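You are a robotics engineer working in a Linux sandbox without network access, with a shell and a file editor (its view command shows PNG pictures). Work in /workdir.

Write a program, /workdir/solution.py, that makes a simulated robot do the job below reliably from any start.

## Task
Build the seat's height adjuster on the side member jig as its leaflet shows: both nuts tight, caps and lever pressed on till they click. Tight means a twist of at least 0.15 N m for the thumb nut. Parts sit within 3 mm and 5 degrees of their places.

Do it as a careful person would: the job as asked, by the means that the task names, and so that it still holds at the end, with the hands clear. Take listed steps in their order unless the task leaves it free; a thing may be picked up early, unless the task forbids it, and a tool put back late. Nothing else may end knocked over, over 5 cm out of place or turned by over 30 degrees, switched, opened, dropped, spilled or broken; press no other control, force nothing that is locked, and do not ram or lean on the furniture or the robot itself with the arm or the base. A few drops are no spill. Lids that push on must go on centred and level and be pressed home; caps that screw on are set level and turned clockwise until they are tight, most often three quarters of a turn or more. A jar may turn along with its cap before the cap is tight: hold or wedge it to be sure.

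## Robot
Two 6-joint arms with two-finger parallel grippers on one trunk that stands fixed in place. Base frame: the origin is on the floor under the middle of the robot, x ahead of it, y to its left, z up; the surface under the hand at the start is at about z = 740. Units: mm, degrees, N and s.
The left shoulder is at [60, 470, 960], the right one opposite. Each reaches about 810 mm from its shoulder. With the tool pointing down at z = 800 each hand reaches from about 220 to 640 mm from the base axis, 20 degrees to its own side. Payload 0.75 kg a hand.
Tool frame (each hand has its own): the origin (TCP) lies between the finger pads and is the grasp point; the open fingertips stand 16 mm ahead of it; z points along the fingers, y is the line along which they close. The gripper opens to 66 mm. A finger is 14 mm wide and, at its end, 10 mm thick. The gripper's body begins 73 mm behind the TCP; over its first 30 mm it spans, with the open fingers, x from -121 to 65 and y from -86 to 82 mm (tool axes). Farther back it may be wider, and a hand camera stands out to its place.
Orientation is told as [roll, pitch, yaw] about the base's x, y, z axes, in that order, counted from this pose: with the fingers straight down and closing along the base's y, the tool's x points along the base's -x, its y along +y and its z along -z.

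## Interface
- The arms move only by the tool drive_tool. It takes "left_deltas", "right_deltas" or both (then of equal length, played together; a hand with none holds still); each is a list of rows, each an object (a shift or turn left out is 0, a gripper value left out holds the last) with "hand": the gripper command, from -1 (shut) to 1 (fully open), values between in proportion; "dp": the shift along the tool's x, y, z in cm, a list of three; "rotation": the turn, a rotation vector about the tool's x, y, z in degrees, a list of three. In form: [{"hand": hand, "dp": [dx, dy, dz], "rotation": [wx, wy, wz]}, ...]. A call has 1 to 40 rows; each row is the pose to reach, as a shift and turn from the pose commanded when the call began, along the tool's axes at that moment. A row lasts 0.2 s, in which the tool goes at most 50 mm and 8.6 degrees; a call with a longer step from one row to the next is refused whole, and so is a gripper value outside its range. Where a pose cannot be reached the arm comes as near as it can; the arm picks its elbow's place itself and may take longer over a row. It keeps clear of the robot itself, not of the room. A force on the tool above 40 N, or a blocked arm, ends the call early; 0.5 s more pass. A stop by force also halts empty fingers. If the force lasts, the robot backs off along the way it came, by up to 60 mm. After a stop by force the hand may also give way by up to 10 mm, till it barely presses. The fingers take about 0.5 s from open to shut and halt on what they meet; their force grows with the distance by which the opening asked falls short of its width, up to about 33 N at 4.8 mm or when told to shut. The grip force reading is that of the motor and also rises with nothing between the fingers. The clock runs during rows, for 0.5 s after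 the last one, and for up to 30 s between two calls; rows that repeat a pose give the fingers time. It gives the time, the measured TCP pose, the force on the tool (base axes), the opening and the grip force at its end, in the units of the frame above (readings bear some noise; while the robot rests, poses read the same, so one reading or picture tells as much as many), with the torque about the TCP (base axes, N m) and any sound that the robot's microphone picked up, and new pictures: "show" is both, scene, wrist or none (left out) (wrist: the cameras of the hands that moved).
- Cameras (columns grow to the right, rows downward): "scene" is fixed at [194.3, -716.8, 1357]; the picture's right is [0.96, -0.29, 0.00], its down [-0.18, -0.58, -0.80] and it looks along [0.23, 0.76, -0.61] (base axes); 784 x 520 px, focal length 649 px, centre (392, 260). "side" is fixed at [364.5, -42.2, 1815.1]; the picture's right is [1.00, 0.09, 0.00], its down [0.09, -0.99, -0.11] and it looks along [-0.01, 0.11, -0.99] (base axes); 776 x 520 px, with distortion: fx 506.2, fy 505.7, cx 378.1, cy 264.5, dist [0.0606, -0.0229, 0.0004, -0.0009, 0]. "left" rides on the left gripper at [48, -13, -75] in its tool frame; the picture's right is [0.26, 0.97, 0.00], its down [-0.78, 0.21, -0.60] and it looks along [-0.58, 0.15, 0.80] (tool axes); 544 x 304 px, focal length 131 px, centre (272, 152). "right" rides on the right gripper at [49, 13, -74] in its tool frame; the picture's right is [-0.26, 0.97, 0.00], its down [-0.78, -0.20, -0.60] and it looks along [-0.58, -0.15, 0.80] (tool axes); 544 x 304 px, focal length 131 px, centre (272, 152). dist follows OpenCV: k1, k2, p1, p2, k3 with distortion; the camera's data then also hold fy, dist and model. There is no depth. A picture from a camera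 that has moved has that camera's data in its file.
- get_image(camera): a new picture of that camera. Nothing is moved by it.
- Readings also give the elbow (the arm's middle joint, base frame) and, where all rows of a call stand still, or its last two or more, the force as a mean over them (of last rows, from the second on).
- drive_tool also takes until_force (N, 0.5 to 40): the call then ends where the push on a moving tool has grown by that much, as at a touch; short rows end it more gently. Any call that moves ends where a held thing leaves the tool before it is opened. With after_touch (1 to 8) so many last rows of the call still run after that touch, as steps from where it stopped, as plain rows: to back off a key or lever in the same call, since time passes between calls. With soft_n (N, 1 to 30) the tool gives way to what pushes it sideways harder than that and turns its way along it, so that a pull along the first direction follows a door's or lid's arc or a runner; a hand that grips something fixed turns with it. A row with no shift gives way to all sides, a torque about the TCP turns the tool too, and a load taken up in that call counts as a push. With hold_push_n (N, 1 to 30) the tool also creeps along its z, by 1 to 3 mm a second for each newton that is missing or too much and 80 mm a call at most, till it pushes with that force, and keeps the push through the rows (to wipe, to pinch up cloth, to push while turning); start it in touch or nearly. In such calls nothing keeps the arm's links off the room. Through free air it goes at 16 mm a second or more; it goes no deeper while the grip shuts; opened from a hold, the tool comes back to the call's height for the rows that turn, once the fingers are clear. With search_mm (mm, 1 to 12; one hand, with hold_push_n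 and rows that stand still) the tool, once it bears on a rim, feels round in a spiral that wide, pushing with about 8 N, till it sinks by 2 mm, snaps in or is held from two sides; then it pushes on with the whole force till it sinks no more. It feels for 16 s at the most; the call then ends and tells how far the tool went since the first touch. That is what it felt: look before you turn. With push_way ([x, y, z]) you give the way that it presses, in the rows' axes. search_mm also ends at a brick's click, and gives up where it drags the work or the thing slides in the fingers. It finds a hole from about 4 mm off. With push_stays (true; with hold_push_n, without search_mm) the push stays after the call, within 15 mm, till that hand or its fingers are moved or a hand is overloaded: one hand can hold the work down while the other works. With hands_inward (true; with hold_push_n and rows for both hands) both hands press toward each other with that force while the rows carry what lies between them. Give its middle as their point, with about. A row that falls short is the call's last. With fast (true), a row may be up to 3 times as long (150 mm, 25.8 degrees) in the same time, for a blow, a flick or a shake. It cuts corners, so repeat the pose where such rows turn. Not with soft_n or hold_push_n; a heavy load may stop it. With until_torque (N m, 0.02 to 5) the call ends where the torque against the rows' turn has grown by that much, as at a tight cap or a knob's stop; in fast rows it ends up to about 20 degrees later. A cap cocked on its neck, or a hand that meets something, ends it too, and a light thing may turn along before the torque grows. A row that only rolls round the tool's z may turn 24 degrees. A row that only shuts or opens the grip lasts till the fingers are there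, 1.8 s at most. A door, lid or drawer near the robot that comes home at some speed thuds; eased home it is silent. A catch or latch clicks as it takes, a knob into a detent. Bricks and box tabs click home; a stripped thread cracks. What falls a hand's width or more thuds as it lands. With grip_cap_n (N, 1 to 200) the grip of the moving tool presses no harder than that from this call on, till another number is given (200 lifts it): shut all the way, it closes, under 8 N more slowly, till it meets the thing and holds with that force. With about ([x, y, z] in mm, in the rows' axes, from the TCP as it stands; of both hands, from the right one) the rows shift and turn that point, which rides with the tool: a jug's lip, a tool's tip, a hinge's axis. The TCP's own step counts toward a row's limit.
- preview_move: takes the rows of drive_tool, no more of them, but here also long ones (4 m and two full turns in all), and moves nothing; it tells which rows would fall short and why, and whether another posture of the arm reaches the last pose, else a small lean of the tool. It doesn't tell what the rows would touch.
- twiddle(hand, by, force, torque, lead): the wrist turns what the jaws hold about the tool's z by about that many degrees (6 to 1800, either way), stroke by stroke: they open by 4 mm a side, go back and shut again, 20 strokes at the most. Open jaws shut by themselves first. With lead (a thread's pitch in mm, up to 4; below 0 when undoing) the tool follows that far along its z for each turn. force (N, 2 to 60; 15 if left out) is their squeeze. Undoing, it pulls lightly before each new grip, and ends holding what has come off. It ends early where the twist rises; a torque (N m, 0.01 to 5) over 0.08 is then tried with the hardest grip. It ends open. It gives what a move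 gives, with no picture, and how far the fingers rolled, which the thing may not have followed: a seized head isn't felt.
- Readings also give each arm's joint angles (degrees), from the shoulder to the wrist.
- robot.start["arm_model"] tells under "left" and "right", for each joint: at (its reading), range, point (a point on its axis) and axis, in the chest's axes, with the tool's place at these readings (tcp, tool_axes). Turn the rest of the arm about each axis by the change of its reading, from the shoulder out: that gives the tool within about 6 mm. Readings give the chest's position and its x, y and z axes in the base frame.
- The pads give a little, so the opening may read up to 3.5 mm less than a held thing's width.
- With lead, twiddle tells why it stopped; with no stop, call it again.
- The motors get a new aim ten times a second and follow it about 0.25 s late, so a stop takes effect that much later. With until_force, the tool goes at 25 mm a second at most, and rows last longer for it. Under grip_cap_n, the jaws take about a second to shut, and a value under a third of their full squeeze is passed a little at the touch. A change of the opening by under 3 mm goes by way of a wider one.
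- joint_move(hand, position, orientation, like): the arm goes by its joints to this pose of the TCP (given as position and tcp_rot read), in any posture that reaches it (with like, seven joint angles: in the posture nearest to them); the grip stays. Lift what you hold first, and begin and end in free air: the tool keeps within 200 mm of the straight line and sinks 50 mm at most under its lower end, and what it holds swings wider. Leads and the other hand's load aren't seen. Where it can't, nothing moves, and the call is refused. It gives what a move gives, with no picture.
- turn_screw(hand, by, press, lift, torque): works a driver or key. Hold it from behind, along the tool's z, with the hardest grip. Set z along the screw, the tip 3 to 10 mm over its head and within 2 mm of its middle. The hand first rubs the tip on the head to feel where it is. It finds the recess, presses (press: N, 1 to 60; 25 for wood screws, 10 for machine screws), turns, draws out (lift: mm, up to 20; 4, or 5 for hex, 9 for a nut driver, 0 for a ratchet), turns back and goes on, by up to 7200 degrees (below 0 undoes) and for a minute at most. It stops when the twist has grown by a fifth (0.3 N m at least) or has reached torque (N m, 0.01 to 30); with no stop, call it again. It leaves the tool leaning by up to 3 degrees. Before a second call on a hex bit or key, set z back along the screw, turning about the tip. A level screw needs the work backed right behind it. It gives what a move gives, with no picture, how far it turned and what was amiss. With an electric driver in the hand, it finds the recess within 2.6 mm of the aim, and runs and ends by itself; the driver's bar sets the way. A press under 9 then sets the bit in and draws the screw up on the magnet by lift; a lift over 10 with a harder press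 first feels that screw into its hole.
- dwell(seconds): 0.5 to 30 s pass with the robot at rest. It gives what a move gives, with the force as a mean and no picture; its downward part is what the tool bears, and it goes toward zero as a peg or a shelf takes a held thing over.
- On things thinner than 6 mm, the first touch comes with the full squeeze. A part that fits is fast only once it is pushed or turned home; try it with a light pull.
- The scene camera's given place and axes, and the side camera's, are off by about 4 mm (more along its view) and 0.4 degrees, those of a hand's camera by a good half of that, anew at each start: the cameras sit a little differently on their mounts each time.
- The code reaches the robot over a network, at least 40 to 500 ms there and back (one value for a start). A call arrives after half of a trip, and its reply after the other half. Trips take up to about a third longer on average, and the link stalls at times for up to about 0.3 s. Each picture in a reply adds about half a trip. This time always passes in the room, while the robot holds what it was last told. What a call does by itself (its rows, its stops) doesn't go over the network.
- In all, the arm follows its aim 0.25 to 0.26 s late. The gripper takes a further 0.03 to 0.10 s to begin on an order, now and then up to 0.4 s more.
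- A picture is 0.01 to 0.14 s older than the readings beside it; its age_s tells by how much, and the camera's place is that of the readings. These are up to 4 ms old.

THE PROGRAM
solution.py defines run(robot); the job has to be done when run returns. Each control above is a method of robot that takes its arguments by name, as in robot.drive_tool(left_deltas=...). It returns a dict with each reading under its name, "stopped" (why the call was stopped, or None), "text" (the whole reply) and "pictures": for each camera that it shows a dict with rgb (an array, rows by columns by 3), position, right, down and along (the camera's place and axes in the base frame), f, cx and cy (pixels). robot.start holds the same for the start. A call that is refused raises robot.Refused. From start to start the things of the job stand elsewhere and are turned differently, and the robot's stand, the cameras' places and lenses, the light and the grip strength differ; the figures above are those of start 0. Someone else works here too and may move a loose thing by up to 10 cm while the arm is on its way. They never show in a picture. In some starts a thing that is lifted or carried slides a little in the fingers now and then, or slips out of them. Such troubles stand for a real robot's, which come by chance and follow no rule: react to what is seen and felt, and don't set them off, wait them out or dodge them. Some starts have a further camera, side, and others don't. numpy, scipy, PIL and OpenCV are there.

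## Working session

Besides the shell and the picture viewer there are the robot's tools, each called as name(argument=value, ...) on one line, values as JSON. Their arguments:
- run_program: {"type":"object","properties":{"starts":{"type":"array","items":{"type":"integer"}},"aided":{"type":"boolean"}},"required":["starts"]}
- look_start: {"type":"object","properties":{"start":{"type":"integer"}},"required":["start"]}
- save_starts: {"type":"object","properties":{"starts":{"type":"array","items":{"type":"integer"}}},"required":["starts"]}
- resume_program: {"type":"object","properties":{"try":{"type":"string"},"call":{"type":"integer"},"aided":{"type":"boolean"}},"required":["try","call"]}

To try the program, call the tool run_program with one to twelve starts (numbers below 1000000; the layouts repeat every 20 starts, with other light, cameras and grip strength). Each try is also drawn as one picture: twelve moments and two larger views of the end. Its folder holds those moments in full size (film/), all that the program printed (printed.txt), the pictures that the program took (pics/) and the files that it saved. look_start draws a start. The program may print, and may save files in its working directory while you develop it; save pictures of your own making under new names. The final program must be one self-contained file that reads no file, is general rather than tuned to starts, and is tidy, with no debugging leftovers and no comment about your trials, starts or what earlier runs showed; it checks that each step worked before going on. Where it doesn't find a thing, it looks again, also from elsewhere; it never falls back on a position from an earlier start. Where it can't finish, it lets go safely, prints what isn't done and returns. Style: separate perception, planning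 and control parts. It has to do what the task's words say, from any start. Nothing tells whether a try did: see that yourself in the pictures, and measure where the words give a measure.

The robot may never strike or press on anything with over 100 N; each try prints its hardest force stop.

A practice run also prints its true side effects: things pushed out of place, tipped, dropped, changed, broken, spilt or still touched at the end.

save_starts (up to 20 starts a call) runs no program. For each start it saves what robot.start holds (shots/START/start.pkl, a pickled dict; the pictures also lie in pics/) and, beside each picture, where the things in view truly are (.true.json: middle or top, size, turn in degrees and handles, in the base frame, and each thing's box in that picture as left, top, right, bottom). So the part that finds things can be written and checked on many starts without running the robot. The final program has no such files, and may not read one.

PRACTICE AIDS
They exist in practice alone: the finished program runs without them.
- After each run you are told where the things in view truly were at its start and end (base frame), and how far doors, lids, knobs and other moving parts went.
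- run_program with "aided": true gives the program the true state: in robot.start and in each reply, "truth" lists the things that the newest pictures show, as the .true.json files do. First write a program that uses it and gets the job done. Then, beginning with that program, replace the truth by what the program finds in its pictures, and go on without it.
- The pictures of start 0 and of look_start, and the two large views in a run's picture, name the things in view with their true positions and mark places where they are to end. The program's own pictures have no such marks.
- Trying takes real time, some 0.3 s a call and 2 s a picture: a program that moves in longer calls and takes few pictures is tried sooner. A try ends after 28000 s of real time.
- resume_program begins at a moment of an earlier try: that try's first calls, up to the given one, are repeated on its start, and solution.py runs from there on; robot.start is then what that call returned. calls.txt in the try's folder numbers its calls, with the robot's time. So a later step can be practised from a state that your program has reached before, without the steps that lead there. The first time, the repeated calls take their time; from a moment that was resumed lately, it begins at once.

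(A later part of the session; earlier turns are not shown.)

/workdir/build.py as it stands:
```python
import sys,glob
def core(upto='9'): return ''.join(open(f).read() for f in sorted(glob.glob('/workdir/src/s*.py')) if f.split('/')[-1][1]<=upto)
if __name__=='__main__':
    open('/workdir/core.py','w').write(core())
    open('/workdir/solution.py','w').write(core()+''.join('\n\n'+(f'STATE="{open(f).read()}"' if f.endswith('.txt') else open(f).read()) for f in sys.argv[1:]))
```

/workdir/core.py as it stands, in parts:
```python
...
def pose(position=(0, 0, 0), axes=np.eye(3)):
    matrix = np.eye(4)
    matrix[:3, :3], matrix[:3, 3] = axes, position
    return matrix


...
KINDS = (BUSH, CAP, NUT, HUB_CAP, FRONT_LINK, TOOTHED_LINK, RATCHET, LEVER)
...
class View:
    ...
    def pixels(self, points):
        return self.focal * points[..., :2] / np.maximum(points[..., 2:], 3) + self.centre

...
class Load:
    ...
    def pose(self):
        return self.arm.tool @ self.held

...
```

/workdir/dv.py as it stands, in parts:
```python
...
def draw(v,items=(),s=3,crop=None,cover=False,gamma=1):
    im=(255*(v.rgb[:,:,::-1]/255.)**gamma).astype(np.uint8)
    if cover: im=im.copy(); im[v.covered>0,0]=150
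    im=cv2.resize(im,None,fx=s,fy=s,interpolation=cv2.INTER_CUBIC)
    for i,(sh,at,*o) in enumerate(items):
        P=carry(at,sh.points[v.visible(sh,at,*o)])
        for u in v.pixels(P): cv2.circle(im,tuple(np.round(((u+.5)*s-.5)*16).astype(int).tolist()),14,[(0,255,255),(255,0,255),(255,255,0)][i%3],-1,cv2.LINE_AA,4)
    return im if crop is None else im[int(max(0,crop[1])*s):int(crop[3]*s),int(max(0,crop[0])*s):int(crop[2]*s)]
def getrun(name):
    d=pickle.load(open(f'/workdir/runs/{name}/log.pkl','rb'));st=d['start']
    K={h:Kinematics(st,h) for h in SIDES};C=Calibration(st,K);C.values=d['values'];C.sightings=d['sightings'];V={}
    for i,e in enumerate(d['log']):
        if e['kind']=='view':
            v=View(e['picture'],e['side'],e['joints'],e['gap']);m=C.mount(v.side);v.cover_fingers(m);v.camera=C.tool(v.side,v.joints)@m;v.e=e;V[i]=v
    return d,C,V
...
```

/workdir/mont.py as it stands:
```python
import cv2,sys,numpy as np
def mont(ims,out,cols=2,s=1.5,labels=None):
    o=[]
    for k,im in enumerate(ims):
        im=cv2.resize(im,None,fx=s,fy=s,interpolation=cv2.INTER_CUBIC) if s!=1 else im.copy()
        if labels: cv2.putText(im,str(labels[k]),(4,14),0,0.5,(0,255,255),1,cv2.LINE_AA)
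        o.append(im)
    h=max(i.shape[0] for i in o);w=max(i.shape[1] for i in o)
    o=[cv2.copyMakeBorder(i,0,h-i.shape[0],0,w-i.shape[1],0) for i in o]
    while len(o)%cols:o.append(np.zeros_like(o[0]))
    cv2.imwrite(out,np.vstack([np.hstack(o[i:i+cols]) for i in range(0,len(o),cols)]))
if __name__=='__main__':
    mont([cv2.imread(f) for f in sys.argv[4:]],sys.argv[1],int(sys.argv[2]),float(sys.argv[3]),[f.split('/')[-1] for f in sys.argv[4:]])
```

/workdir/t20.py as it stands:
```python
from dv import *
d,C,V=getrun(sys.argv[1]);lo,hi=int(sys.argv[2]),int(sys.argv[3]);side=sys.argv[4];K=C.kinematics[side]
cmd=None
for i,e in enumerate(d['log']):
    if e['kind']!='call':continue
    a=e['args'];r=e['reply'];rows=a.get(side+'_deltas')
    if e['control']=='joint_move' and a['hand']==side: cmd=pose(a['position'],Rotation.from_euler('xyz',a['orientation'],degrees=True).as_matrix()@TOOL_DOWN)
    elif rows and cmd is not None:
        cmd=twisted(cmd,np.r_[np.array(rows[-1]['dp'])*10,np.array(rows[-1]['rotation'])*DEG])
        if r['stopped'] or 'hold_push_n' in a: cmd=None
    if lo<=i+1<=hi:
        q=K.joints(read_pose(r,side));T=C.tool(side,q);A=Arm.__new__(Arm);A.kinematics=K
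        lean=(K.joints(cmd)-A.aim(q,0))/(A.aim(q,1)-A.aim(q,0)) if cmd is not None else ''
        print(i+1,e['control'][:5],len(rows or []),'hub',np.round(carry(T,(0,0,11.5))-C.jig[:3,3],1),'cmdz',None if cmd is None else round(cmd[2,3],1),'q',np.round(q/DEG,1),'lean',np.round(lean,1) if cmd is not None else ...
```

run_program(starts=[302,314,315,318,321,324,326,327,331,336])

```text
start 302: the program ran to its end; ended at 1176 s after 606 calls; force stops 0; side effects: none; picture: runs/025_start302/film.png
truly, at the start (base frame, mm): pivot bush middle [639.0, 308.0, 745.0], turned -111.0 degrees; pivot bush middle [267.0, 270.0, 745.0], turned 139.0 degrees; front link middle [538.0, 272.0, 755.0], turned -90.0 degrees; toothed link middle [537.0, 92.0, 755.0], turned -90.0 degrees; ratchet unit middle [542.0, -84.0, 760.0], turned 7.0 degrees; retaining cap middle [403.0, 280.0, 747.0], turned 60.0 degrees; retaining cap middle [258.0, 26.0, 747.0], turned -112.0 degrees; retaining cap middle [266.0, 175.0, 747.0], turned -132.0 degrees; retaining cap middle [351.0, 262.0, 747.0], turned 70.0 degrees; thumb nut middle [286.0, -142.0, 748.0], turned -43.0 degrees; thumb nut middle [544.0, -193.0, 748.0], turned 106.0 degrees; height lever middle [443.0, -189.0, 748.0], turned 108.0 degrees; hub cap middle [310.0, -223.0, 747.0], turned 135.0 degrees; link pad middle [538.0, 175.0, 746.0], turned -90.0 degrees
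truly, at the end (base frame, mm): pivot bush middle [400.0, 175.0, 771.0], turned -33.0 degrees; pivot bush middle [400.0, -25.0, 771.0], turned -116.0 degrees; front link middle [352.0, 160.0, 771.0], turned 18.0 degrees; toothed link middle [356.0, -19.0, 771.0], turned -162.0 degrees; ratchet unit middle [400.0, 42.0, 786.0], turned -91.0 degrees; retaining cap middle [400.0, 175.0, 783.0], turned 45.0 degrees; retaining cap middle [400.0, -25.0, 783.0], turned 127.0 degrees; retaining cap middle [305.0, 145.0, 783.0], turned 168.0 degrees; retaining cap middle [305.0, -55.0, 783.0], turned -5.0 degrees; thumb nut middle [436.0, 54.0, 804.0], turned -35.0 degrees; thumb nut middle [364.0, 54.0, 804.0], turned 114.0 degrees; height lever middle [400.0, 96.0, 804.0], turned -90.0 degrees; hub cap middle [400.0, 42.0, 816.0], turned -106.0 degrees; gear middle [380.0, -680.0, 754.0], turned 90.0 degrees; knurled nut middle [545.0, -420.0, 748.0], turned 90.0 degrees; gearbox cover middle [549.0, -510.0, 748.0], turned -90.0 degrees
bush on the rear pivot: the pivot bush is not where it was
The height adjuster is built.

start 314: the program ran to its end; ended at 969 s after 599 calls; force stops 0; side effects: none; picture: runs/025_start314/film.png
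truly, at the start (base frame, mm): pivot bush middle [322.0, 355.0, 745.0], turned 87.0 degrees; pivot bush middle [347.0, 219.0, 745.0], turned -7.0 degrees; front link middle [612.0, 265.0, 755.0], turned -89.0 degrees; toothed link middle [613.0, 85.0, 755.0], turned -89.0 degrees; ratchet unit middle [625.0, -100.0, 760.0], turned 164.0 degrees; retaining cap middle [349.0, 284.0, 747.0], turned -90.0 degrees; retaining cap middle [444.0, 238.0, 747.0], turned 8.0 degrees; retaining cap middle [308.0, 25.0, 747.0], turned 66.0 degrees; retaining cap middle [493.0, 248.0, 747.0], turned -103.0 degrees; thumb nut middle [296.0, -121.0, 748.0], turned 133.0 degrees; thumb nut middle [331.0, -380.0, 748.0], turned -75.0 degrees; height lever middle [407.0, -242.0, 748.0], turned -155.0 degrees; hub cap middle [544.0, -283.0, 747.0], turned -59.0 degrees; link pad middle [613.0, 168.0, 746.0], turned -89.0 degrees; knurled nut middle [595.0, -470.0, 748.0], turned 90.0 degrees; height adjuster leaflet middle [787.0, 16.0, 873.0], turned -90.0 degrees
truly, at the end (base frame, mm): pivot bush middle [449.0, 125.0, 771.0], turned 59.0 degrees; pivot bush middle [450.0, -75.0, 771.0], turned -103.0 degrees; front link middle [402.0, 110.0, 771.0], turned 18.0 degrees; toothed link middle [406.0, -68.0, 771.0], turned -163.0 degrees; ratchet unit middle [450.0, -9.0, 786.0], turned -90.0 degrees; retaining cap middle [355.0, 95.0, 783.0], turned -117.0 degrees; retaining cap middle [450.0, 125.0, 783.0], turned -7.0 degrees; retaining cap middle [450.0, -75.0, 783.0], turned 96.0 degrees; retaining cap middle [355.0, -105.0, 783.0], turned -177.0 degrees; thumb nut middle [486.0, 4.0, 804.0], turned 125.0 degrees; thumb nut middle [414.0, 4.0, 804.0], turned -142.0 degrees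; height lever middle [450.0, 46.0, 804.0], turned -90.0 degrees; hub cap middle [450.0, -9.0, 816.0], turned -30.0 degrees; knurled nut middle [595.0, -470.0, 748.0], turned 90.0 degrees; gear middle [430.0, -730.0, 754.0], turned 90.0 degrees; gearbox cover middle [599.0, -560.0, 748.0], turned -90.0 degrees
bush on the rear pivot: the fingers missed the pivot bush
bush on the rear pivot: the pivot bush is not where it was
bush on the front pivot: the pivot bush is not where it was
The height adjuster is built.

start 315: the program ran to its end; ended at 973 s after 487 calls; force stops 1, the hardest at 40 N; side effects: none; picture: runs/025_start315/film.png
truly, at the start (base frame, mm): pivot bush middle [318.0, 170.0, 745.0], turned -65.0 degrees; pivot bush middle [317.0, 111.0, 745.0], turned 104.0 degrees; front link middle [613.0, 220.0, 755.0], turned -94.0 degrees; toothed link middle [598.0, 41.0, 755.0], turned -94.0 degrees; ratchet unit middle [604.0, -116.0, 760.0], turned -90.0 degrees; retaining cap middle [458.0, 336.0, 747.0], turned -44.0 degrees; retaining cap middle [381.0, 232.0, 747.0], turned -23.0 degrees; retaining cap middle [471.0, 190.0, 747.0], turned -85.0 degrees; retaining cap middle [311.0, 267.0, 747.0], turned -70.0 degrees; thumb nut middle [312.0, -139.0, 748.0], turned -67.0 degrees; thumb nut middle [335.0, -204.0, 748.0], turned 85.0 degrees; height lever middle [526.0, -212.0, 748.0], turned -17.0 degrees; hub cap middle [348.0, -288.0, 747.0], turned -107.0 degrees; link pad middle [605.0, 124.0, 746.0], turned -94.0 degrees
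truly, at the end (base frame, mm): pivot bush middle [450.0, -74.0, 771.0], turned -96.0 degrees; pivot bush middle [449.0, 125.0, 771.0], turned 59.0 degrees; front link middle [402.0, 110.0, 771.0], turned -163.0 degrees; toothed link middle [406.0, -68.0, 771.0], turned -162.0 degrees; ratchet unit middle [452.0, 20.0, 786.0], turned -83.0 degrees; retaining cap middle [355.0, 95.0, 783.0], turned -75.0 degrees; retaining cap middle [355.0, -105.0, 783.0], turned -159.0 degrees; retaining cap middle [450.0, -75.0, 783.0], turned 154.0 degrees; retaining cap middle [450.0, 125.0, 783.0], turned -70.0 degrees; thumb nut middle [312.0, -139.0, 748.0], turned -67.0 degrees; thumb nut middle [335.0, -204.0, 748.0], turned 85.0 degrees; height lever middle [526.0, -212.0, 748.0], turned -17.0 degrees; hub cap middle [348.0, -288.0, 747.0], turned -107.0 degrees; knurled nut middle [595.0, -470.0, 748.0], turned 90.0 degrees; gearbox cover middle [599.0, -560.0, 748.0], turned -90.0 degrees; gear middle [430.0, -730.0, 754.0], turned 90.0 degrees
toothed link: the left hand did not get to its place
cap on the rear rail pin: the retaining cap is not where it was
ratchet unit: the ratchet unit is not seen in the hand
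ratchet unit: the ratchet unit is not where it was
ratchet unit: the ratchet unit is not where it was
ratchet unit: the ratchet unit is not where it was
ratchet unit: the ratchet unit is not where it was
ratchet unit: the ratchet unit is not where it was
ratchet unit: the ratchet unit is not where it was
Not done: ratchet unit, nut on the far stud, nut on the near stud, lever, hub cap

start 318: the program ran to its end; ended at 855 s after 498 calls; force stops 0; side effects: none; picture: runs/025_start318/film.png
truly, at the start (base frame, mm): pivot bush middle [476.0, 292.0, 745.0], turned -90.0 degrees; pivot bush middle [477.0, 235.0, 745.0], turned 90.0 degrees; front link middle [597.0, 259.0, 755.0], turned -85.0 degrees; toothed link middle [611.0, 80.0, 755.0], turned -85.0 degrees; ratchet unit middle [461.0, -365.0, 760.0], turned 174.0 degrees; retaining cap middle [389.0, 313.0, 747.0], turned -27.0 degrees; retaining cap middle [298.0, 47.0, 747.0], turned -38.0 degrees; retaining cap middle [527.0, -125.0, 747.0], turned -106.0 degrees; retaining cap middle [429.0, 199.0, 747.0], turned -156.0 degrees; thumb nut middle [650.0, -155.0, 748.0], turned -71.0 degrees; thumb nut middle [291.0, 0.0, 748.0], turned 103.0 degrees; height lever middle [454.0, -230.0, 748.0], turned 161.0 degrees; hub cap middle [336.0, -302.0, 747.0], turned 103.0 degrees; link pad middle [605.0, 163.0, 746.0], turned -85.0 degrees
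truly, at the end (base frame, mm): pivot bush middle [450.0, 126.0, 771.0], turned -110.0 degrees; pivot bush middle [450.0, -75.0, 771.0], turned 163.0 degrees; front link middle [402.0, 111.0, 771.0], turned 18.0 degrees; toothed link middle [406.0, -69.0, 771.0], turned -163.0 degrees; ratchet unit middle [450.0, -8.0, 786.0], turned -90.0 degrees; retaining cap middle [450.0, 125.0, 783.0], turned -42.0 degrees; retaining cap middle [450.0, -75.0, 783.0], turned -55.0 degrees; retaining cap middle [355.0, -105.0, 783.0], turned -61.0 degrees; thumb nut middle [414.0, 4.0, 804.0], turned -94.0 degrees; thumb nut middle [486.0, 4.0, 804.0], turned 139.0 degrees; height lever middle [450.0, 47.0, 804.0], turned -90.0 degrees; hub cap middle [450.0, -8.0, 816.0], turned -168.0 degrees; knurled nut middle [595.0, -470.0, 748.0], turned 90.0 degrees; gearbox cover middle [599.0, -560.0, 748.0], turned -90.0 degrees; gear middle [430.0, -730.0, 754.0], turned 90.0 degrees; stripped gear middle [506.0, -730.0, 754.0], turned 90.0 degrees
The height adjuster is built.

start 321: the program ran to its end; ended at 1220 s after 537 calls; force stops 1, the hardest at 40 N; side effects: none; picture: runs/025_start321/film.png
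truly, at the start (base frame, mm): pivot bush middle [417.0, 341.0, 745.0], turned -165.0 degrees; pivot bush middle [482.0, 386.0, 745.0], turned 24.0 degrees; front link middle [617.0, 307.0, 755.0], turned -90.0 degrees; toothed link middle [617.0, 127.0, 755.0], turned -90.0 degrees; ratchet unit middle [529.0, -92.0, 760.0], turned -95.0 degrees; retaining cap middle [329.0, 363.0, 747.0], turned -148.0 degrees; retaining cap middle [335.0, 299.0, 747.0], turned -137.0 degrees; retaining cap middle [478.0, 302.0, 747.0], turned -151.0 degrees; retaining cap middle [364.0, 449.0, 747.0], turned -82.0 degrees; thumb nut middle [465.0, -242.0, 748.0], turned 85.0 degrees; thumb nut middle [394.0, -60.0, 748.0], turned 17.0 degrees; height lever middle [396.0, -182.0, 748.0], turned -12.0 degrees; hub cap middle [348.0, -79.0, 747.0], turned 151.0 degrees; link pad middle [617.0, 210.0, 746.0], turned -90.0 degrees
truly, at the end (base frame, mm): pivot bush middle [450.0, 225.0, 771.0], turned 180.0 degrees; pivot bush middle [450.0, 26.0, 771.0], turned 18.0 degrees; front link middle [402.0, 210.0, 771.0], turned -162.0 degrees; toothed link middle [406.0, 32.0, 771.0], turned -162.0 degrees; ratchet unit middle [447.0, 65.0, 793.0], turned -83.0 degrees; retaining cap middle [355.0, 195.0, 783.0], turned -177.0 degrees; retaining cap middle [450.0, 225.0, 783.0], turned -135.0 degrees; retaining cap middle [450.0, 25.0, 783.0], turned -151.0 degrees; retaining cap middle [355.0, -5.0, 783.0], turned -10.0 degrees; thumb nut middle [465.0, -242.0, 748.0], turned 85.0 degrees; thumb nut middle [394.0, -60.0, 748.0], turned 17.0 degrees; height lever middle [396.0, -182.0, 748.0], turned -12.0 degrees; hub cap middle [348.0, -79.0, 747.0], turned 151.0 degrees; gear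 middle [430.0, -630.0, 754.0], turned 90.0 degrees; stripped gear middle [506.0, -630.0, 754.0], turned 90.0 degrees; gearbox cover middle [599.0, -460.0, 748.0], turned -90.0 degrees
ratchet unit: the right hand did not get to its place
ratchet unit: the right arm was stopped: stopped in row 7 (right hand): the force on the tool passed its limit at 40 N (the readings are from after the stop); the commanded pose is now the measured one
ratchet unit: a ratchet unit is missing
ratchet unit: a ratchet unit is missing
ratchet unit: a ratchet unit is missing
ratchet unit: a ratchet unit is missing
ratchet unit: a ratchet unit is missing
ratchet unit: a ratchet unit is missing
Not done: ratchet unit, nut on the far stud, nut on the near stud, lever, hub cap

start 324: the program ran to its end; ended at 1114 s after 711 calls; force stops 0; side effects: none; picture: runs/025_start324/film.png
truly, at the start (base frame, mm): pivot bush middle [346.0, 144.0, 745.0], turned -152.0 degrees; pivot bush middle [315.0, -20.0, 745.0], turned -9.0 degrees; front link middle [571.0, 21.0, 755.0], turned -85.0 degrees; toothed link middle [586.0, -158.0, 755.0], turned -85.0 degrees; ratchet unit middle [591.0, -346.0, 760.0], turned 80.0 degrees; retaining cap middle [525.0, 153.0, 747.0], turned 94.0 degrees; retaining cap middle [366.0, 39.0, 747.0], turned -149.0 degrees; retaining cap middle [397.0, 131.0, 747.0], turned 19.0 degrees; retaining cap middle [325.0, 97.0, 747.0], turned 160.0 degrees; thumb nut middle [309.0, -106.0, 748.0], turned 40.0 degrees; thumb nut middle [362.0, -371.0, 748.0], turned -110.0 degrees; height lever middle [473.0, -495.0, 748.0], turned 14.0 degrees; hub cap middle [423.0, -392.0, 747.0], turned 177.0 degrees; link pad middle [580.0,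 -76.0, 746.0], turned -85.0 degrees
truly, at the end (base frame, mm): pivot bush middle [450.0, -75.0, 771.0], turned 63.0 degrees; pivot bush middle [450.0, -275.0, 771.0], turned -55.0 degrees; front link middle [402.0, -90.0, 771.0], turned -163.0 degrees; toothed link middle [406.0, -268.0, 771.0], turned -163.0 degrees; ratchet unit middle [450.0, -208.0, 786.0], turned -90.0 degrees; retaining cap middle [355.0, -105.0, 783.0], turned -43.0 degrees; retaining cap middle [450.0, -275.0, 783.0], turned 180.0 degrees; retaining cap middle [355.0, -305.0, 783.0], turned -26.0 degrees; retaining cap middle [450.0, -75.0, 783.0], turned 148.0 degrees; thumb nut middle [414.0, -196.0, 804.0], turned 35.0 degrees; thumb nut middle [486.0, -196.0, 804.0], turned -117.0 degrees; height lever middle [451.0, -154.0, 804.0], turned -91.0 degrees; hub cap middle [450.0, -208.0, 816.0], turned -168.0 degrees; orange work shirt middle [567.0, 630.0, 742.0]; knurled nut middle [595.0, -670.0, 748.0], turned 90.0 degrees; gearbox cover middle [599.0, -760.0, 748.0], turned -90.0 degrees
toothed link: the right arm was stopped: stopped in row 13 (right hand): the held thing left the tool; the commanded pose is now the measured one
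toothed link: the toothed link would not go on
toothed link: there is no room to put the toothed link down
cap on the front pivot: the retaining cap is not where it was
The height adjuster is built.

start 326: the program ran to its end; ended at 1202 s after 592 calls; force stops 0; side effects: lift nut1 on the floor; picture: runs/025_start326/film.png
truly, at the start (base frame, mm): pivot bush middle [351.0, 237.0, 745.0], turned -26.0 degrees; pivot bush middle [505.0, 400.0, 745.0], turned 173.0 degrees; front link middle [536.0, 268.0, 755.0], turned -84.0 degrees; toothed link middle [554.0, 89.0, 755.0], turned -84.0 degrees; ratchet unit middle [542.0, -55.0, 760.0], turned -98.0 degrees; retaining cap middle [403.0, 355.0, 747.0], turned 98.0 degrees; retaining cap middle [418.0, 284.0, 747.0], turned 123.0 degrees; retaining cap middle [285.0, 252.0, 747.0], turned -116.0 degrees; retaining cap middle [278.0, 342.0, 747.0], turned -68.0 degrees; thumb nut middle [475.0, -118.0, 748.0], turned -72.0 degrees; thumb nut middle [442.0, -192.0, 748.0], turned -179.0 degrees; height lever middle [352.0, -200.0, 748.0], turned -121.0 degrees; hub cap middle [532.0, -258.0, 747.0], turned 132.0 degrees; link pad middle [547.0, 171.0, 746.0], turned -84.0 degrees; knurled nut middle [545.0, -420.0, 748.0], turned 90.0 degrees
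truly, at the end (base frame, mm): pivot bush middle [400.0, -24.0, 771.0], turned 4.0 degrees; pivot bush middle [400.0, 175.0, 771.0], turned 126.0 degrees; front link middle [353.0, 161.0, 771.0], turned 18.0 degrees; toothed link middle [356.0, -18.0, 771.0], turned -162.0 degrees; ratchet unit middle [400.0, 42.0, 786.0], turned -90.0 degrees; retaining cap middle [400.0, -25.0, 783.0], turned 112.0 degrees; retaining cap middle [400.0, 175.0, 783.0], turned 95.0 degrees; retaining cap middle [305.0, -55.0, 783.0], turned -42.0 degrees; retaining cap middle [305.0, 145.0, 783.0], turned -98.0 degrees; thumb nut middle [475.0, -118.0, 748.0], turned -72.0 degrees; height lever middle [352.0, -200.0, 748.0], turned -121.0 degrees; hub cap middle [532.0, -258.0, 747.0], turned 132.0 degrees; gear middle [380.0, -680.0, 754.0], turned 90.0 degrees; knurled nut middle [545.0, -420.0, 748.0], turned 90.0 degrees; gearbox cover middle [549.0, -510.0, 748.0], turned -90.0 degrees; stripped gear middle [456.0, -680.0, 754.0], turned 90.0 degrees
cap on the rear pivot: the retaining cap is not where it was
nut on the far stud: the left arm was stopped: stopped in row 8 (left hand): the held thing left the tool; the commanded pose is now the measured one
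nut on the far stud: a thumb nut is missing
nut on the far stud: a thumb nut is missing
nut on the far stud: a thumb nut is missing
nut on the far stud: a thumb nut is missing
nut on the far stud: a thumb nut is missing
nut on the far stud: a thumb nut is missing
Not done: nut on the far stud, nut on the near stud, lever, hub cap

start 327: the program ran to its end; ended at 1040 s after 569 calls; force stops 0; side effects: none; picture: runs/025_start327/film.png
truly, at the start (base frame, mm): pivot bush middle [312.0, 50.0, 745.0], turned 72.0 degrees; pivot bush middle [383.0, 308.0, 745.0], turned 155.0 degrees; front link middle [593.0, 338.0, 755.0], turned -87.0 degrees; toothed link middle [601.0, 159.0, 755.0], turned -87.0 degrees; ratchet unit middle [612.0, 11.0, 760.0], turned -102.0 degrees; retaining cap middle [427.0, 316.0, 747.0], turned -174.0 degrees; retaining cap middle [360.0, 425.0, 747.0], turned 88.0 degrees; retaining cap middle [330.0, 332.0, 747.0], turned 155.0 degrees; retaining cap middle [318.0, 177.0, 747.0], turned -153.0 degrees; thumb nut middle [356.0, -77.0, 748.0], turned -14.0 degrees; thumb nut middle [411.0, -123.0, 748.0], turned -55.0 degrees; height lever middle [621.0, -138.0, 748.0], turned 131.0 degrees; hub cap middle [398.0, -246.0, 747.0], turned -165.0 degrees; link pad middle [598.0, 242.0, 746.0], turned -87.0 degrees; knurled nut middle [595.0, -370.0, 748.0], turned 90.0 degrees
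truly, at the end (base frame, mm): pivot bush middle [450.0, 26.0, 771.0], turned 64.0 degrees; pivot bush middle [450.0, 224.0, 771.0], turned 155.0 degrees; front link middle [403.0, 210.0, 771.0], turned 18.0 degrees; toothed link middle [406.0, 32.0, 771.0], turned -162.0 degrees; ratchet unit middle [449.0, 92.0, 786.0], turned -91.0 degrees; retaining cap middle [355.0, -5.0, 783.0], turned 140.0 degrees; retaining cap middle [355.0, 195.0, 783.0], turned 133.0 degrees; retaining cap middle [450.0, 225.0, 783.0], turned 155.0 degrees; retaining cap middle [450.0, 25.0, 783.0], turned 162.0 degrees; thumb nut middle [486.0, 104.0, 804.0], turned -7.0 degrees; thumb nut middle [414.0, 104.0, 804.0], turned -48.0 degrees; height lever middle [450.0, 147.0, 804.0], turned -90.0 degrees; hub cap middle [449.0, 92.0, 816.0], turned -135.0 degrees; gear middle [430.0, -630.0, 754.0], turned 90.0 degrees; stripped gear middle [506.0, -630.0, 754.0], turned 90.0 degrees; gearbox cover middle [599.0, -460.0, 748.0], turned -90.0 degrees
The height adjuster is built.

start 331: the program ran to its end; ended at 1335 s after 595 calls; force stops 0; side effects: none; picture: runs/025_start331/film.png
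truly, at the start (base frame, mm): pivot bush middle [455.0, 285.0, 745.0], turned 113.0 degrees; pivot bush middle [455.0, 376.0, 745.0], turned 131.0 degrees; front link middle [582.0, 338.0, 755.0], turned -87.0 degrees; toothed link middle [590.0, 159.0, 755.0], turned -87.0 degrees; ratchet unit middle [619.0, -21.0, 760.0], turned -89.0 degrees; retaining cap middle [530.0, 450.0, 747.0], turned 63.0 degrees; retaining cap middle [392.0, 301.0, 747.0], turned 87.0 degrees; retaining cap middle [301.0, 83.0, 747.0], turned -127.0 degrees; retaining cap middle [398.0, 383.0, 747.0], turned -29.0 degrees; thumb nut middle [473.0, -184.0, 748.0], turned -34.0 degrees; thumb nut middle [352.0, -86.0, 748.0], turned 78.0 degrees; height lever middle [555.0, -108.0, 748.0], turned -8.0 degrees; hub cap middle [394.0, -117.0, 747.0], turned -87.0 degrees
truly, at the end (base frame, mm): pivot bush middle [450.0, 26.0, 771.0], turned 127.0 degrees; pivot bush middle [450.0, 225.0, 771.0], turned 111.0 degrees; front link middle [402.0, 210.0, 771.0], turned 17.0 degrees; toothed link middle [406.0, 32.0, 771.0], turned -162.0 degrees; ratchet unit middle [451.0, 101.0, 786.0], turned -75.0 degrees; retaining cap middle [355.0, -5.0, 783.0], turned -101.0 degrees; retaining cap middle [450.0, 25.0, 783.0], turned 12.0 degrees; retaining cap middle [355.0, 195.0, 783.0], turned 8.0 degrees; retaining cap middle [450.0, 225.0, 783.0], turned -45.0 degrees; thumb nut middle [473.0, -184.0, 748.0], turned -34.0 degrees; thumb nut middle [352.0, -86.0, 748.0], turned 78.0 degrees; height lever middle [555.0, -108.0, 748.0], turned -8.0 degrees; hub cap middle [394.0, -117.0, 747.0], turned -87.0 degrees; gear middle [430.0, -630.0, 754.0], turned 90.0 degrees; stripped gear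 middle [506.0, -630.0, 754.0], turned 90.0 degrees; gearbox cover middle [599.0, -460.0, 748.0], turned -90.0 degrees
ratchet unit: a ratchet unit is missing
ratchet unit: the ratchet unit is not where it was
ratchet unit: a ratchet unit is missing
ratchet unit: the ratchet unit is not where it was
ratchet unit: a ratchet unit is missing
ratchet unit: a ratchet unit is missing
ratchet unit: a ratchet unit is missing
Not done: ratchet unit, nut on the far stud, nut on the near stud, lever, hub cap

start 336: the program ran to its end; ended at 922 s after 486 calls; force stops 6, the hardest at 68 N; side effects: none; picture: runs/025_start336/film.png
truly, at the start (base frame, mm): pivot bush middle [315.0, 124.0, 745.0], turned 29.0 degrees; pivot bush middle [308.0, 202.0, 745.0], turned 135.0 degrees; front link middle [574.0, 269.0, 755.0], turned -83.0 degrees; toothed link middle [595.0, 91.0, 755.0], turned -83.0 degrees; ratchet unit middle [580.0, -197.0, 760.0], turned 114.0 degrees; retaining cap middle [435.0, 223.0, 747.0], turned 93.0 degrees; retaining cap middle [413.0, 326.0, 747.0], turned 114.0 degrees; retaining cap middle [326.0, 291.0, 747.0], turned -45.0 degrees; retaining cap middle [364.0, 240.0, 747.0], turned 119.0 degrees; thumb nut middle [293.0, -55.0, 748.0], turned -10.0 degrees; thumb nut middle [308.0, -217.0, 748.0], turned 110.0 degrees; height lever middle [439.0, -327.0, 748.0], turned -89.0 degrees; hub cap middle [344.0, -333.0, 747.0], turned 29.0 degrees
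truly, at the end (base frame, mm): pivot bush middle [450.0, 126.0, 771.0], turned -18.0 degrees; pivot bush middle [450.0, -75.0, 771.0], turned 10.0 degrees; front link middle [402.0, 111.0, 771.0], turned 18.0 degrees; toothed link middle [406.0, -68.0, 771.0], turned -162.0 degrees; ratchet unit middle [450.0, -7.0, 786.0], turned -90.0 degrees; retaining cap middle [450.0, -75.0, 783.0], turned -56.0 degrees; retaining cap middle [355.0, -105.0, 783.0], turned -38.0 degrees; retaining cap middle [450.0, 125.0, 783.0], turned -61.0 degrees; retaining cap middle [355.0, 95.0, 783.0], turned 104.0 degrees; thumb nut middle [709.0, -32.0, 751.0], turned 180.0 degrees; thumb nut middle [486.0, 4.0, 809.0], turned 115.0 degrees; height lever middle [439.0, -327.0, 748.0], turned -89.0 degrees; hub cap middle [344.0, -333.0, 747.0], turned 29.0 degrees; knurled nut middle [595.0, -470.0, 748.0], turned 90.0 degrees; gearbox cover middle [599.0, -560.0, 748.0], turned -90.0 degrees; gear middle [430.0, -730.0, 754.0], turned 90.0 degrees
nut on the far stud: the right arm was stopped: stopped in row 7 (right hand): the force on the tool passed its limit at 46 N (the readings are from after the stop); the commanded pose is now the measured one
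nut on the far stud: the right arm was stopped: stopped in row 4 (right hand): the held thing left the tool; the commanded pose is now the measured one
nut on the far stud: the left arm was stopped: stopped in row 9 (left hand): the force on the tool passed its limit at 48 N (the readings are from after the stop); the commanded pose is now the measured one
nut on the far stud: the left arm was stopped: stopped in row 10 (left hand): the force on the tool passed its limit at 68 N (the readings are from after the stop); the commanded pose is now the measured one
nut on the far stud: the left arm was stopped: stopped in row 9 (left hand): the force on the tool passed its limit at 46 N (the readings are from after the stop); the commanded pose is now the measured one
nut on the far stud: the left arm was stopped: stopped in row 7 (left hand): the force on the tool passed its limit at 40 N (the readings are from after the stop); the commanded pose is now the measured one
nut on the far stud: the left arm was stopped: stopped in row 10 (left hand): the force on the tool passed its limit at 67 N (the readings are from after the stop); the commanded pose is now the measured one
Not done: nut on the far stud, nut on the near stud, lever, hub cap
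```

```bash
cd /workdir && cat > f.sh <<'E'
grep -v "  jig\|CHECK\|  drift" runs/$1/notes.txt | awk -v a=$2 -v b=$3 '$1>=a && $1<=b' | sed 's/  */ /g; s/; the commanded pose.*//' | cut -c1-${4:-160}
E
for s in 315 321 331; do n=$(grep "ratchet unit [lr][a-z]* cost" runs/025_start$s/notes.txt | head -1 | cut -d' ' -f1); echo == $s; sh f.sh 025_start$s $n $((n+45)) | head -36; done; cat runs/025*/notes.txt | grep drift | awk '{print $3}' | sort -n | tail -8 | tr '\n' ' '
```

```text
== 315
272 SEATED cap on the front rail pin False 0.66 [-0.06 0.14 0.35] 2.18 547.6
272 ratchet unit right cost 5.66 tilt 24.0 False [ 603.91 -119.32 740.15]
275 track 274 ratchet unit True 0.91 0.76 [0.28 0.6 0.05] [ 0.02 -0.04 -0.05] z 0.2 gap 65.8
277 track 276 ratchet unit True 0.89 1.0 [-0.27 0.29 0.09] [ 0.02 0. -0.04] z 0.29 gap 65.8
278 approach 0 [1.61 1.51 3.12] 2.21
279 approach 1 [-1.87 -1.37 -2.72] 2.32
280 approach 2 [ 0.65 0.12 -0.29] 0.66
282 track 281 ratchet unit True 0.83 0.85 [-0.02 0.21 0.04] [ 0.29 -0.16 -0.09] z 0.33 gap 53.1
282 route [ 605. -118. 44.] [554. -82. 59.] [495. -40. 99.] [452. -9. 103.]
284 track 283 ratchet unit True 0.87 0.84 [-0.15 -0.06 -0. ] [-0.02 0.16 0.03] z 69.01 gap 53.1
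284 miss [-3.57 -1.52 42.94 -0.43 0.57 -0.13] held [10.43 0.17 34.79]
285 approach 0 [1.65 1.13 4.07] 2.06
286 approach 1 [1.64 1.18 4.26] 2.06
287 approach 2 [-0.46 0.82 1.56] 0.96
287 entry [ 0.47 -0.82 40.95]
288 in [ 0.19 -0.05 39.96] [-1.2 1.5 13. ]
290 track 289 ratchet unit True 0.88 0.84 [-0.02 0.02 0.05] [ 0.16 -0.1 -0.04] z 66.16 gap 53.1
290 miss [-0.03 -1.02 40.09 0.13 0.66 -0.01] held [10.42 0.19 34.74]
291 approach 0 [1.23 0.86 3.57] 1.51
292 approach 1 [1.48 1.03 3.93] 1.84
293 approach 2 [1.59 1.08 3.09] 1.96
294 approach 3 [0.38 1.33 2.65] 1.48
295 approach 4 [ 1.95 -0.48 0.77] 2.04
296 approach 5 [1. 1.35 1.6 ] 1.81
297 approach 6 [-1.23 0.66 0.3 ] 1.58
297 entry [ 1.12 -0.66 42.32]
298 in [ 3.32 0.65 40.75] [-0.9 -1.4 7.9]
299 SEARCH [ 2.48 2.52 35.9 ] [-4.8 -7.6 -2. ] ['the right tool went since the first touch: [-0.5, 2.5, -5.1]', 'stopped in row 3 (right hand): it sank and bear
301 down [11.6 9.46 20.46] [-7.5 -8.8 14. ] False
304 track 303 ratchet unit False 0.27 0.86 [ 0.06 -0.01 -0.06] [ 0.43 -1.91 -2.41] z 65.29 gap 53.1
304 SLID? 0.88 0.27 0.47 [ 2.11 -1.26 7.17 -1.65 0.68 1.39]
304 TROUBLE the ratchet unit is not seen in the hand 615.6
304 route [461. -1. 100.] [452. 24. 99.]
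306 track 305 ratchet unit False 0.29 0.85 [-0.25 0.01 -0.12] [ 1.02 -1.89 -4.18] z 32.14 gap 53.1
306 SLID? 0.27 0.29 0.5 [-8.16 -0.97 6.56 -3.64 20.01 -1.8 ]
312 SEATED ratchet unit True 0.43 [ 0.14 0.7 -0.13] [ 0.13 -0.06 -0. ] 1.1 637.0
== 321
217 SEATED cap on the front rail pin False 0.65 [-0.15 0.19 0.64] 1.23 433.1
217 ratchet unit right cost 11.9 tilt 30.0 False [530.08 -87.97 740.04]
220 track 219 ratchet unit True 0.82 0.7 [-0.18 0.29 0.3 ] [-0.01 0.02 0.43] z 0.34 gap 65.9
222 track 221 ratchet unit True 0.74 1.0 [-0.5 0.49 0.35] [-0. -0.06 -0.08] z 0.69 gap 65.9
223 approach 0 [-0.41 1.25 0.87] 1.32
225 track 224 ratchet unit True 0.83 0.83 [0.69 0.39 0.14] [ 0.12 -0.39 3.01] z 0.82 gap 53.0
225 route [533. -86. 44.] [502. -21. 75.] [498. -12. 83.] [461. 67. 94.] [458. 73. 99.] [449. 93. 103.]
227 track 226 ratchet unit True 0.78 0.84 [ 0.28 0.12 -0.17] [-0.24 -0.34 -0.11] z 72.66 gap 53.0
227 miss [-3.91 -4.01 46.14 -0.03 -0.15 -0.08] held [13.42 -0.03 33.34]
228 approach 0 [4.53 3.95 2.01] 6.01
229 approach 1 [3.82 5.92 2.47] 7.05
230 approach 2 [3.22 6.01 2.56] 6.82
231 approach 3 [3.59 7.25 2.6 ] 8.22
232 approach 4 [2.62 6.15 2.58] 6.77
233 approach 5 [2.37 5.64 1.87] 6.2
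234 approach 6 [2.59 7.28 2.35] 7.82
235 approach 7 [2.22 5.67 1.17] 6.15
236 approach 8 [2.53 7.08 1.05] 7.54
237 approach 9 [2.97 7.59 1.01] 8.21
237 TROUBLE the right hand did not get to its place 476.2
237 route [450. 91. 99.] [460. 70. 98.] [483. 22. 83.] [498. -9. 83.] [536. -85. 44.] [538. -89. 44.]
238 TROUBLE the right arm was stopped: stopped in row 7 (right hand): the force on the tool passed its limit at 40 N (the readings are from after the stop)
243 SEATED ratchet unit True 0.33 [-0.87 0.26 11.34] [-0.92 0.28 14.16] 2.89 487.0
245 SEATED ratchet unit True 0.3 [-0.71 0.71 -2.67] [-0.72 0.05 -4.05] 2.51 489.8
== 331
242 SEATED cap on the front rail pin False 0.75 [0.17 0.3 0.14] 0.98 473.1
242 ratchet unit right cost 13.54 tilt 40.0 False [617.04 -19.07 740.18]
245 track 244 ratchet unit True 0.81 0.71 [-0.13 -0.23 0.91] [ 0.03 -0.05 -0.04] z 1.08 gap 66.1
247 track 246 ratchet unit True 0.8 1.0 [-0.28 -0.31 0.36] [ 0.12 0. -0.2 ] z 1.44 gap 66.1
248 approach 0 [0.63 0.9 1.21] 1.1
249 approach 1 [-1.21 0.15 2.17] 1.22
250 approach 2 [ 0.05 -0.57 -1.59] 0.57
251 approach 3 [ 0.66 -1.04 2.88] 1.23
252 approach 4 [ 1.03 -0.06 -1.99] 1.03
253 approach 5 [0.33 1.03 1.02] 1.08
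255 track 254 ratchet unit True 0.51 0.6 [-0.27 0.04 -0.03] [ 0.04 -0.2 -0.9 ] z 1.41 gap 53.1
255 route [620. -19. 45.] [553. 26. 60.] [493. 67. 100.] [450. 95. 104.]
257 track 256 ratchet unit True 0.57 0.58 [ 0.21 -0.52 0.09] [ 0.8 0.03 -0.74] z 66.87 gap 53.1
257 miss [-1.89 -2.83 41.51 -0.14 0.55 -0.85] held [17.47 -0.52 30.94]
258 approach 0 [0.01 0.31 1.17] 0.48
258 entry [-0.07 -0.31 41.36]
259 in [ 0.73 0.45 40.86] [0.2 1. 8.1]
261 track 260 ratchet unit True 0.62 0.6 [-0.06 -0.24 0.1 ] [ 0.34 -0.24 -0.51] z 66.82 gap 53.1
261 miss [-0.59 -0.63 41.3 0.39 0.11 -0.92] held [17.54 -0.7 30.75]
262 approach 0 [0.3 1.59 1.37] 1.65
263 approach 1 [-0.93 1.05 1.39] 1.59
264 approach 2 [ 0.35 -1.09 1.48] 1.41
265 approach 3 [ 0.32 -0.93 1.47] 0.99
265 entry [-0.32 0.93 41. ]
266 in [ 0.72 1.93 40.62] [-2.4 -2.7 9. ]
267 SEARCH [ 3.08 7.17 25.6 ] [ 5.1 8. -1. ] ['the right tool went since the first touch: [0.5, 5.1, -15.7]', 'stopped in row 3 (right hand): it sank and bears 
269 down [5.76 7.95 1.11] [-10. -17.4 13.9] False
273 SEATED ratchet unit False 0.43 [-0.54 -1.2 0.68] [-0.6 1.62 0.11] 2.29 535.0
275 SEATED ratchet unit True 0.56 [-0.73 -0.47 3.81] [-0.78 1.56 5.46] 4.49 539.2
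277 SEATED ratchet unit True 0.54 [-0.7 -2.69 0.66] [-0.94 3.04 -0.35] 7.89 541.8
1.79 1.81 1.84 1.96 1.97 2.09 2.43 2.44 
```

```bash
cd /workdir && sed -i "s/'gap',r\[side+'_finger_gap'\])/'F',r[side+'_wrist_force'])/; s/'cmdz',None if cmd is None else round(cmd\[2,3\],1),//" t20.py && python3 t20.py 025_start321 224 239 right; python3 t20.py 025_start315 281 298 right; python3 - <<'E'
from dv import *
ims=[]
for run,ids in (('025_start315',(281,283,289)),('025_start321',(221,224,226)),('025_start331',(246,256,260))):
    d,C,V=getrun(run)
    for i in ids:
        v=V[i];its=[(KINDS[k].shape,at) for k,at in v.e['parts']][-1:]
        u=v.pixels(its[0][1][:3,3][None]+0)[0];r=75
        im=draw(v,its,3,(u[0]-r,u[1]-r*.6,u[0]+r,u[1]+r*.9),gamma=.8).copy();ims.append(cv2.resize(im,(450,338)))
cv2.imwrite('v/a.png',np.vstack([np.hstack(ims[i:i+3]) for i in (0,3,6)]))
E
```

```text
224 drive 1 hub [ 113.5 -200.    25.6] q [ 41.   58.6  66.3 -16.8  28.9  30.5] lean [-0.5  0.8  0.2  0.  -2.8 -0.6] F [-9.3, -9.2, 3.0]
226 drive 20 hub [ 27.4 -20.1  98.1] q [ 59.5  74.6  19.3 -16.9  63.4  39.3] lean [ 0.5  1.  -1.6 -1.6  1.5  0.7] F [3.0, 4.5, 1.8]
228 drive 5 hub [ 26.9 -20.   92.4] q [ 59.4  75.1  19.3 -16.5  63.1  39.2] lean [-1.7  1.  -1.6 -1.2 -0.7  0.2] F [-10.9, -17.4, -0.2]
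229 drive 6 hub [ 27.7 -21.9  92. ] q [ 59.2  74.7  20.1 -16.3  62.8  39. ] lean [-0.9  1.2 -3.6 -2.7  1.4  0.2] F [-10.3, -19.0, 0.4]
230 drive 6 hub [ 28.3 -21.8  92. ] q [ 59.2  75.3  18.7 -16.5  63.8  38.8] lean [-1.   0.7 -0.2 -1.7 -4.1  1.5] F [-12.0, -19.8, -0.3]
231 drive 6 hub [ 28.  -23.1  91.9] q [ 59.2  75.   19.4 -16.4  63.6  39. ] lean [-0.8  0.9  0.1 -2.4 -3.   0.1] F [-10.3, -13.6, 3.2]
232 drive 6 hub [ 28.9 -22.1  91.9] q [ 59.1  75.   19.4 -16.4  63.2  39. ] lean [-0.2  0.8 -1.8 -2.  -0.1 -0.1] F [-8.5, -14.0, 0.3]
233 drive 6 hub [ 29.1 -21.6  92.6] q [ 59.1  75.2  18.9 -16.2  63.4  38.6] lean [ 0.   0.6 -0.7 -3.2 -0.9  1.9] F [-1.2, 0.7, 0.7]
234 drive 6 hub [ 29.  -23.1  92.2] q [ 59.1  74.7  19.9 -16.3  63.1  38.6] lean [ 0.1  0.9 -1.5 -1.9  1.2  1.2] F [1.2, 3.0, 1.7]
235 drive 6 hub [ 29.2 -21.7  93.2] q [ 59.1  74.7  19.9 -16.3  62.7  39.1] lean [ 0.2  0.9 -3.  -2.   3.7 -1.3] F [3.3, 5.9, 0.0]
236 drive 6 hub [ 29.  -22.9  93.5] q [ 59.1  74.9  19.4 -16.4  63.5  38.8] lean [-0.   0.8 -1.8 -1.4 -1.   0.3] F [-7.0, -11.2, 0.1]
237 drive 6 hub [ 28.6 -23.4  93.5] q [ 59.1  74.9  19.1 -16.3  63.9  38.7] lean [-0.5  0.7 -1.2 -2.  -3.2  0.6] F [-2.6, -3.9, -0.6]
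238 drive 21 hub [ 32.1 -46.5  73.4] q [ 57.6  71.8  28.4 -16.   60.3  38. ] lean  F [-11.2, -18.9, -1.9]
239 drive 1 hub [ 31.4 -47.   72.7] q [ 57.6  72.   28.  -16.   60.8  37.9] lean  F [-9.0, -14.1, -0.3]
281 drive 1 hub [ 183.3 -127.1   25.8] q [ 36.   69.9  40.8 -11.8  47.   32.2] lean [ 0.5  1.1 -0.   0.1  0.3 -1.1] F [2.1, 0.5, 6.1]
283 drive 17 hub [ 27.2 -19.1  94.5] q [ 55.4  56.4  53.1 -18.7  53.7  53.7] lean [ 0.6  0.8 -0.6 -2.9  1.5 -0.1] F [2.3, 2.0, 0.8]
285 drive 5 hub [ 28.8 -18.7  90.1] q [ 55.4  56.8  53.4 -19.2  52.7  54.1] lean [-1.1  0.9 -0.2 -0.4  0.7 -0.8] F [1.2, 2.6, 0.7]
286 drive 6 hub [ 28.9 -18.8  89.9] q [ 55.3  56.8  53.4 -19.   52.6  54. ] lean [-1.2  0.9 -1.3 -1.2  3.2 -0.9] F [1.4, 4.5, 1.2]
287 drive 6 hub [ 31.1 -18.4  92.5] q [ 55.1  56.9  52.7 -18.5  53.1  53.2] lean [ 0.2  0.9 -0.2 -4.3  1.7  2.3] F [1.0, 3.5, 2.3]
288 drive 3 hub [ 30.7 -17.7  91.6] q [ 55.2  56.9  52.9 -18.8  52.8  53.6] lean [-0.5  1.3  1.1 -1.2 -3.9  1.4] F [-1.2, 1.5, 13.0]
289 drive 3 hub [ 30.  -18.8  91.6] q [ 55.1  56.9  52.8 -18.5  53.3  53.4] lean [-0.3 -1.4 -1.5  0.   2.6 -1.5] F [2.4, 4.5, -7.4]
291 drive 6 hub [ 28.6 -18.5  90.5] q [ 55.4  56.7  53.4 -19.3  52.7  54.2] lean [ 1.   1.  -0.7 -1.   2.9 -0. ] F [2.7, 4.0, 1.5]
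292 drive 6 hub [ 28.4 -18.5  90.2] q [ 55.5  56.9  53.2 -19.4  53.1  54.1] lean [ 0.3  0.9 -0.8  0.   2.4 -0.1] F [0.3, 0.0, 0.7]
293 drive 6 hub [ 28.3 -18.5  91.1] q [ 55.5  57.1  52.5 -19.2  53.9  53.9] lean [-1.1  0.8  0.1 -1.4 -1.1  0.1] F [-5.1, -7.8, 1.0]
294 drive 6 hub [ 29.6 -18.8  91.4] q [ 55.3  57.1  52.5 -18.8  53.8  53.7] lean [-0.3  0.8 -0.3 -3.8  0.7  0.9] F [-3.1, -2.6, -0.5]
295 drive 6 hub [ 28.  -17.   93.3] q [ 55.6  57.1  52.  -19.1  54.4  54. ] lean [-0.4  0.8  0.4 -1.4 -2.1 -1.3] F [1.3, 1.8, 0.1]
296 drive 6 hub [ 29.  -18.8  92.5] q [ 55.4  57.1  52.2 -18.8  54.3  53.7] lean [-1.1  0.8 -0.4 -3.2 -1.2  0.1] F [2.1, 2.6, 1.4]
297 drive 6 hub [ 31.1 -18.   93.9] q [ 55.4  57.4  51.3 -19.1  54.9  53.9] lean [-1.1  0.6  1.5 -0.6 -4.3 -1.2] F [-1.2, -1.1, 2.9]
298 drive 4 hub [ 33.  -17.   92.3] q [ 55.2  57.4  51.9 -19.3  53.5  54. ] lean [-0.3  1.2  1.1 -0.7  0.7  2.2] F [-0.9, -1.4, 7.9]
```

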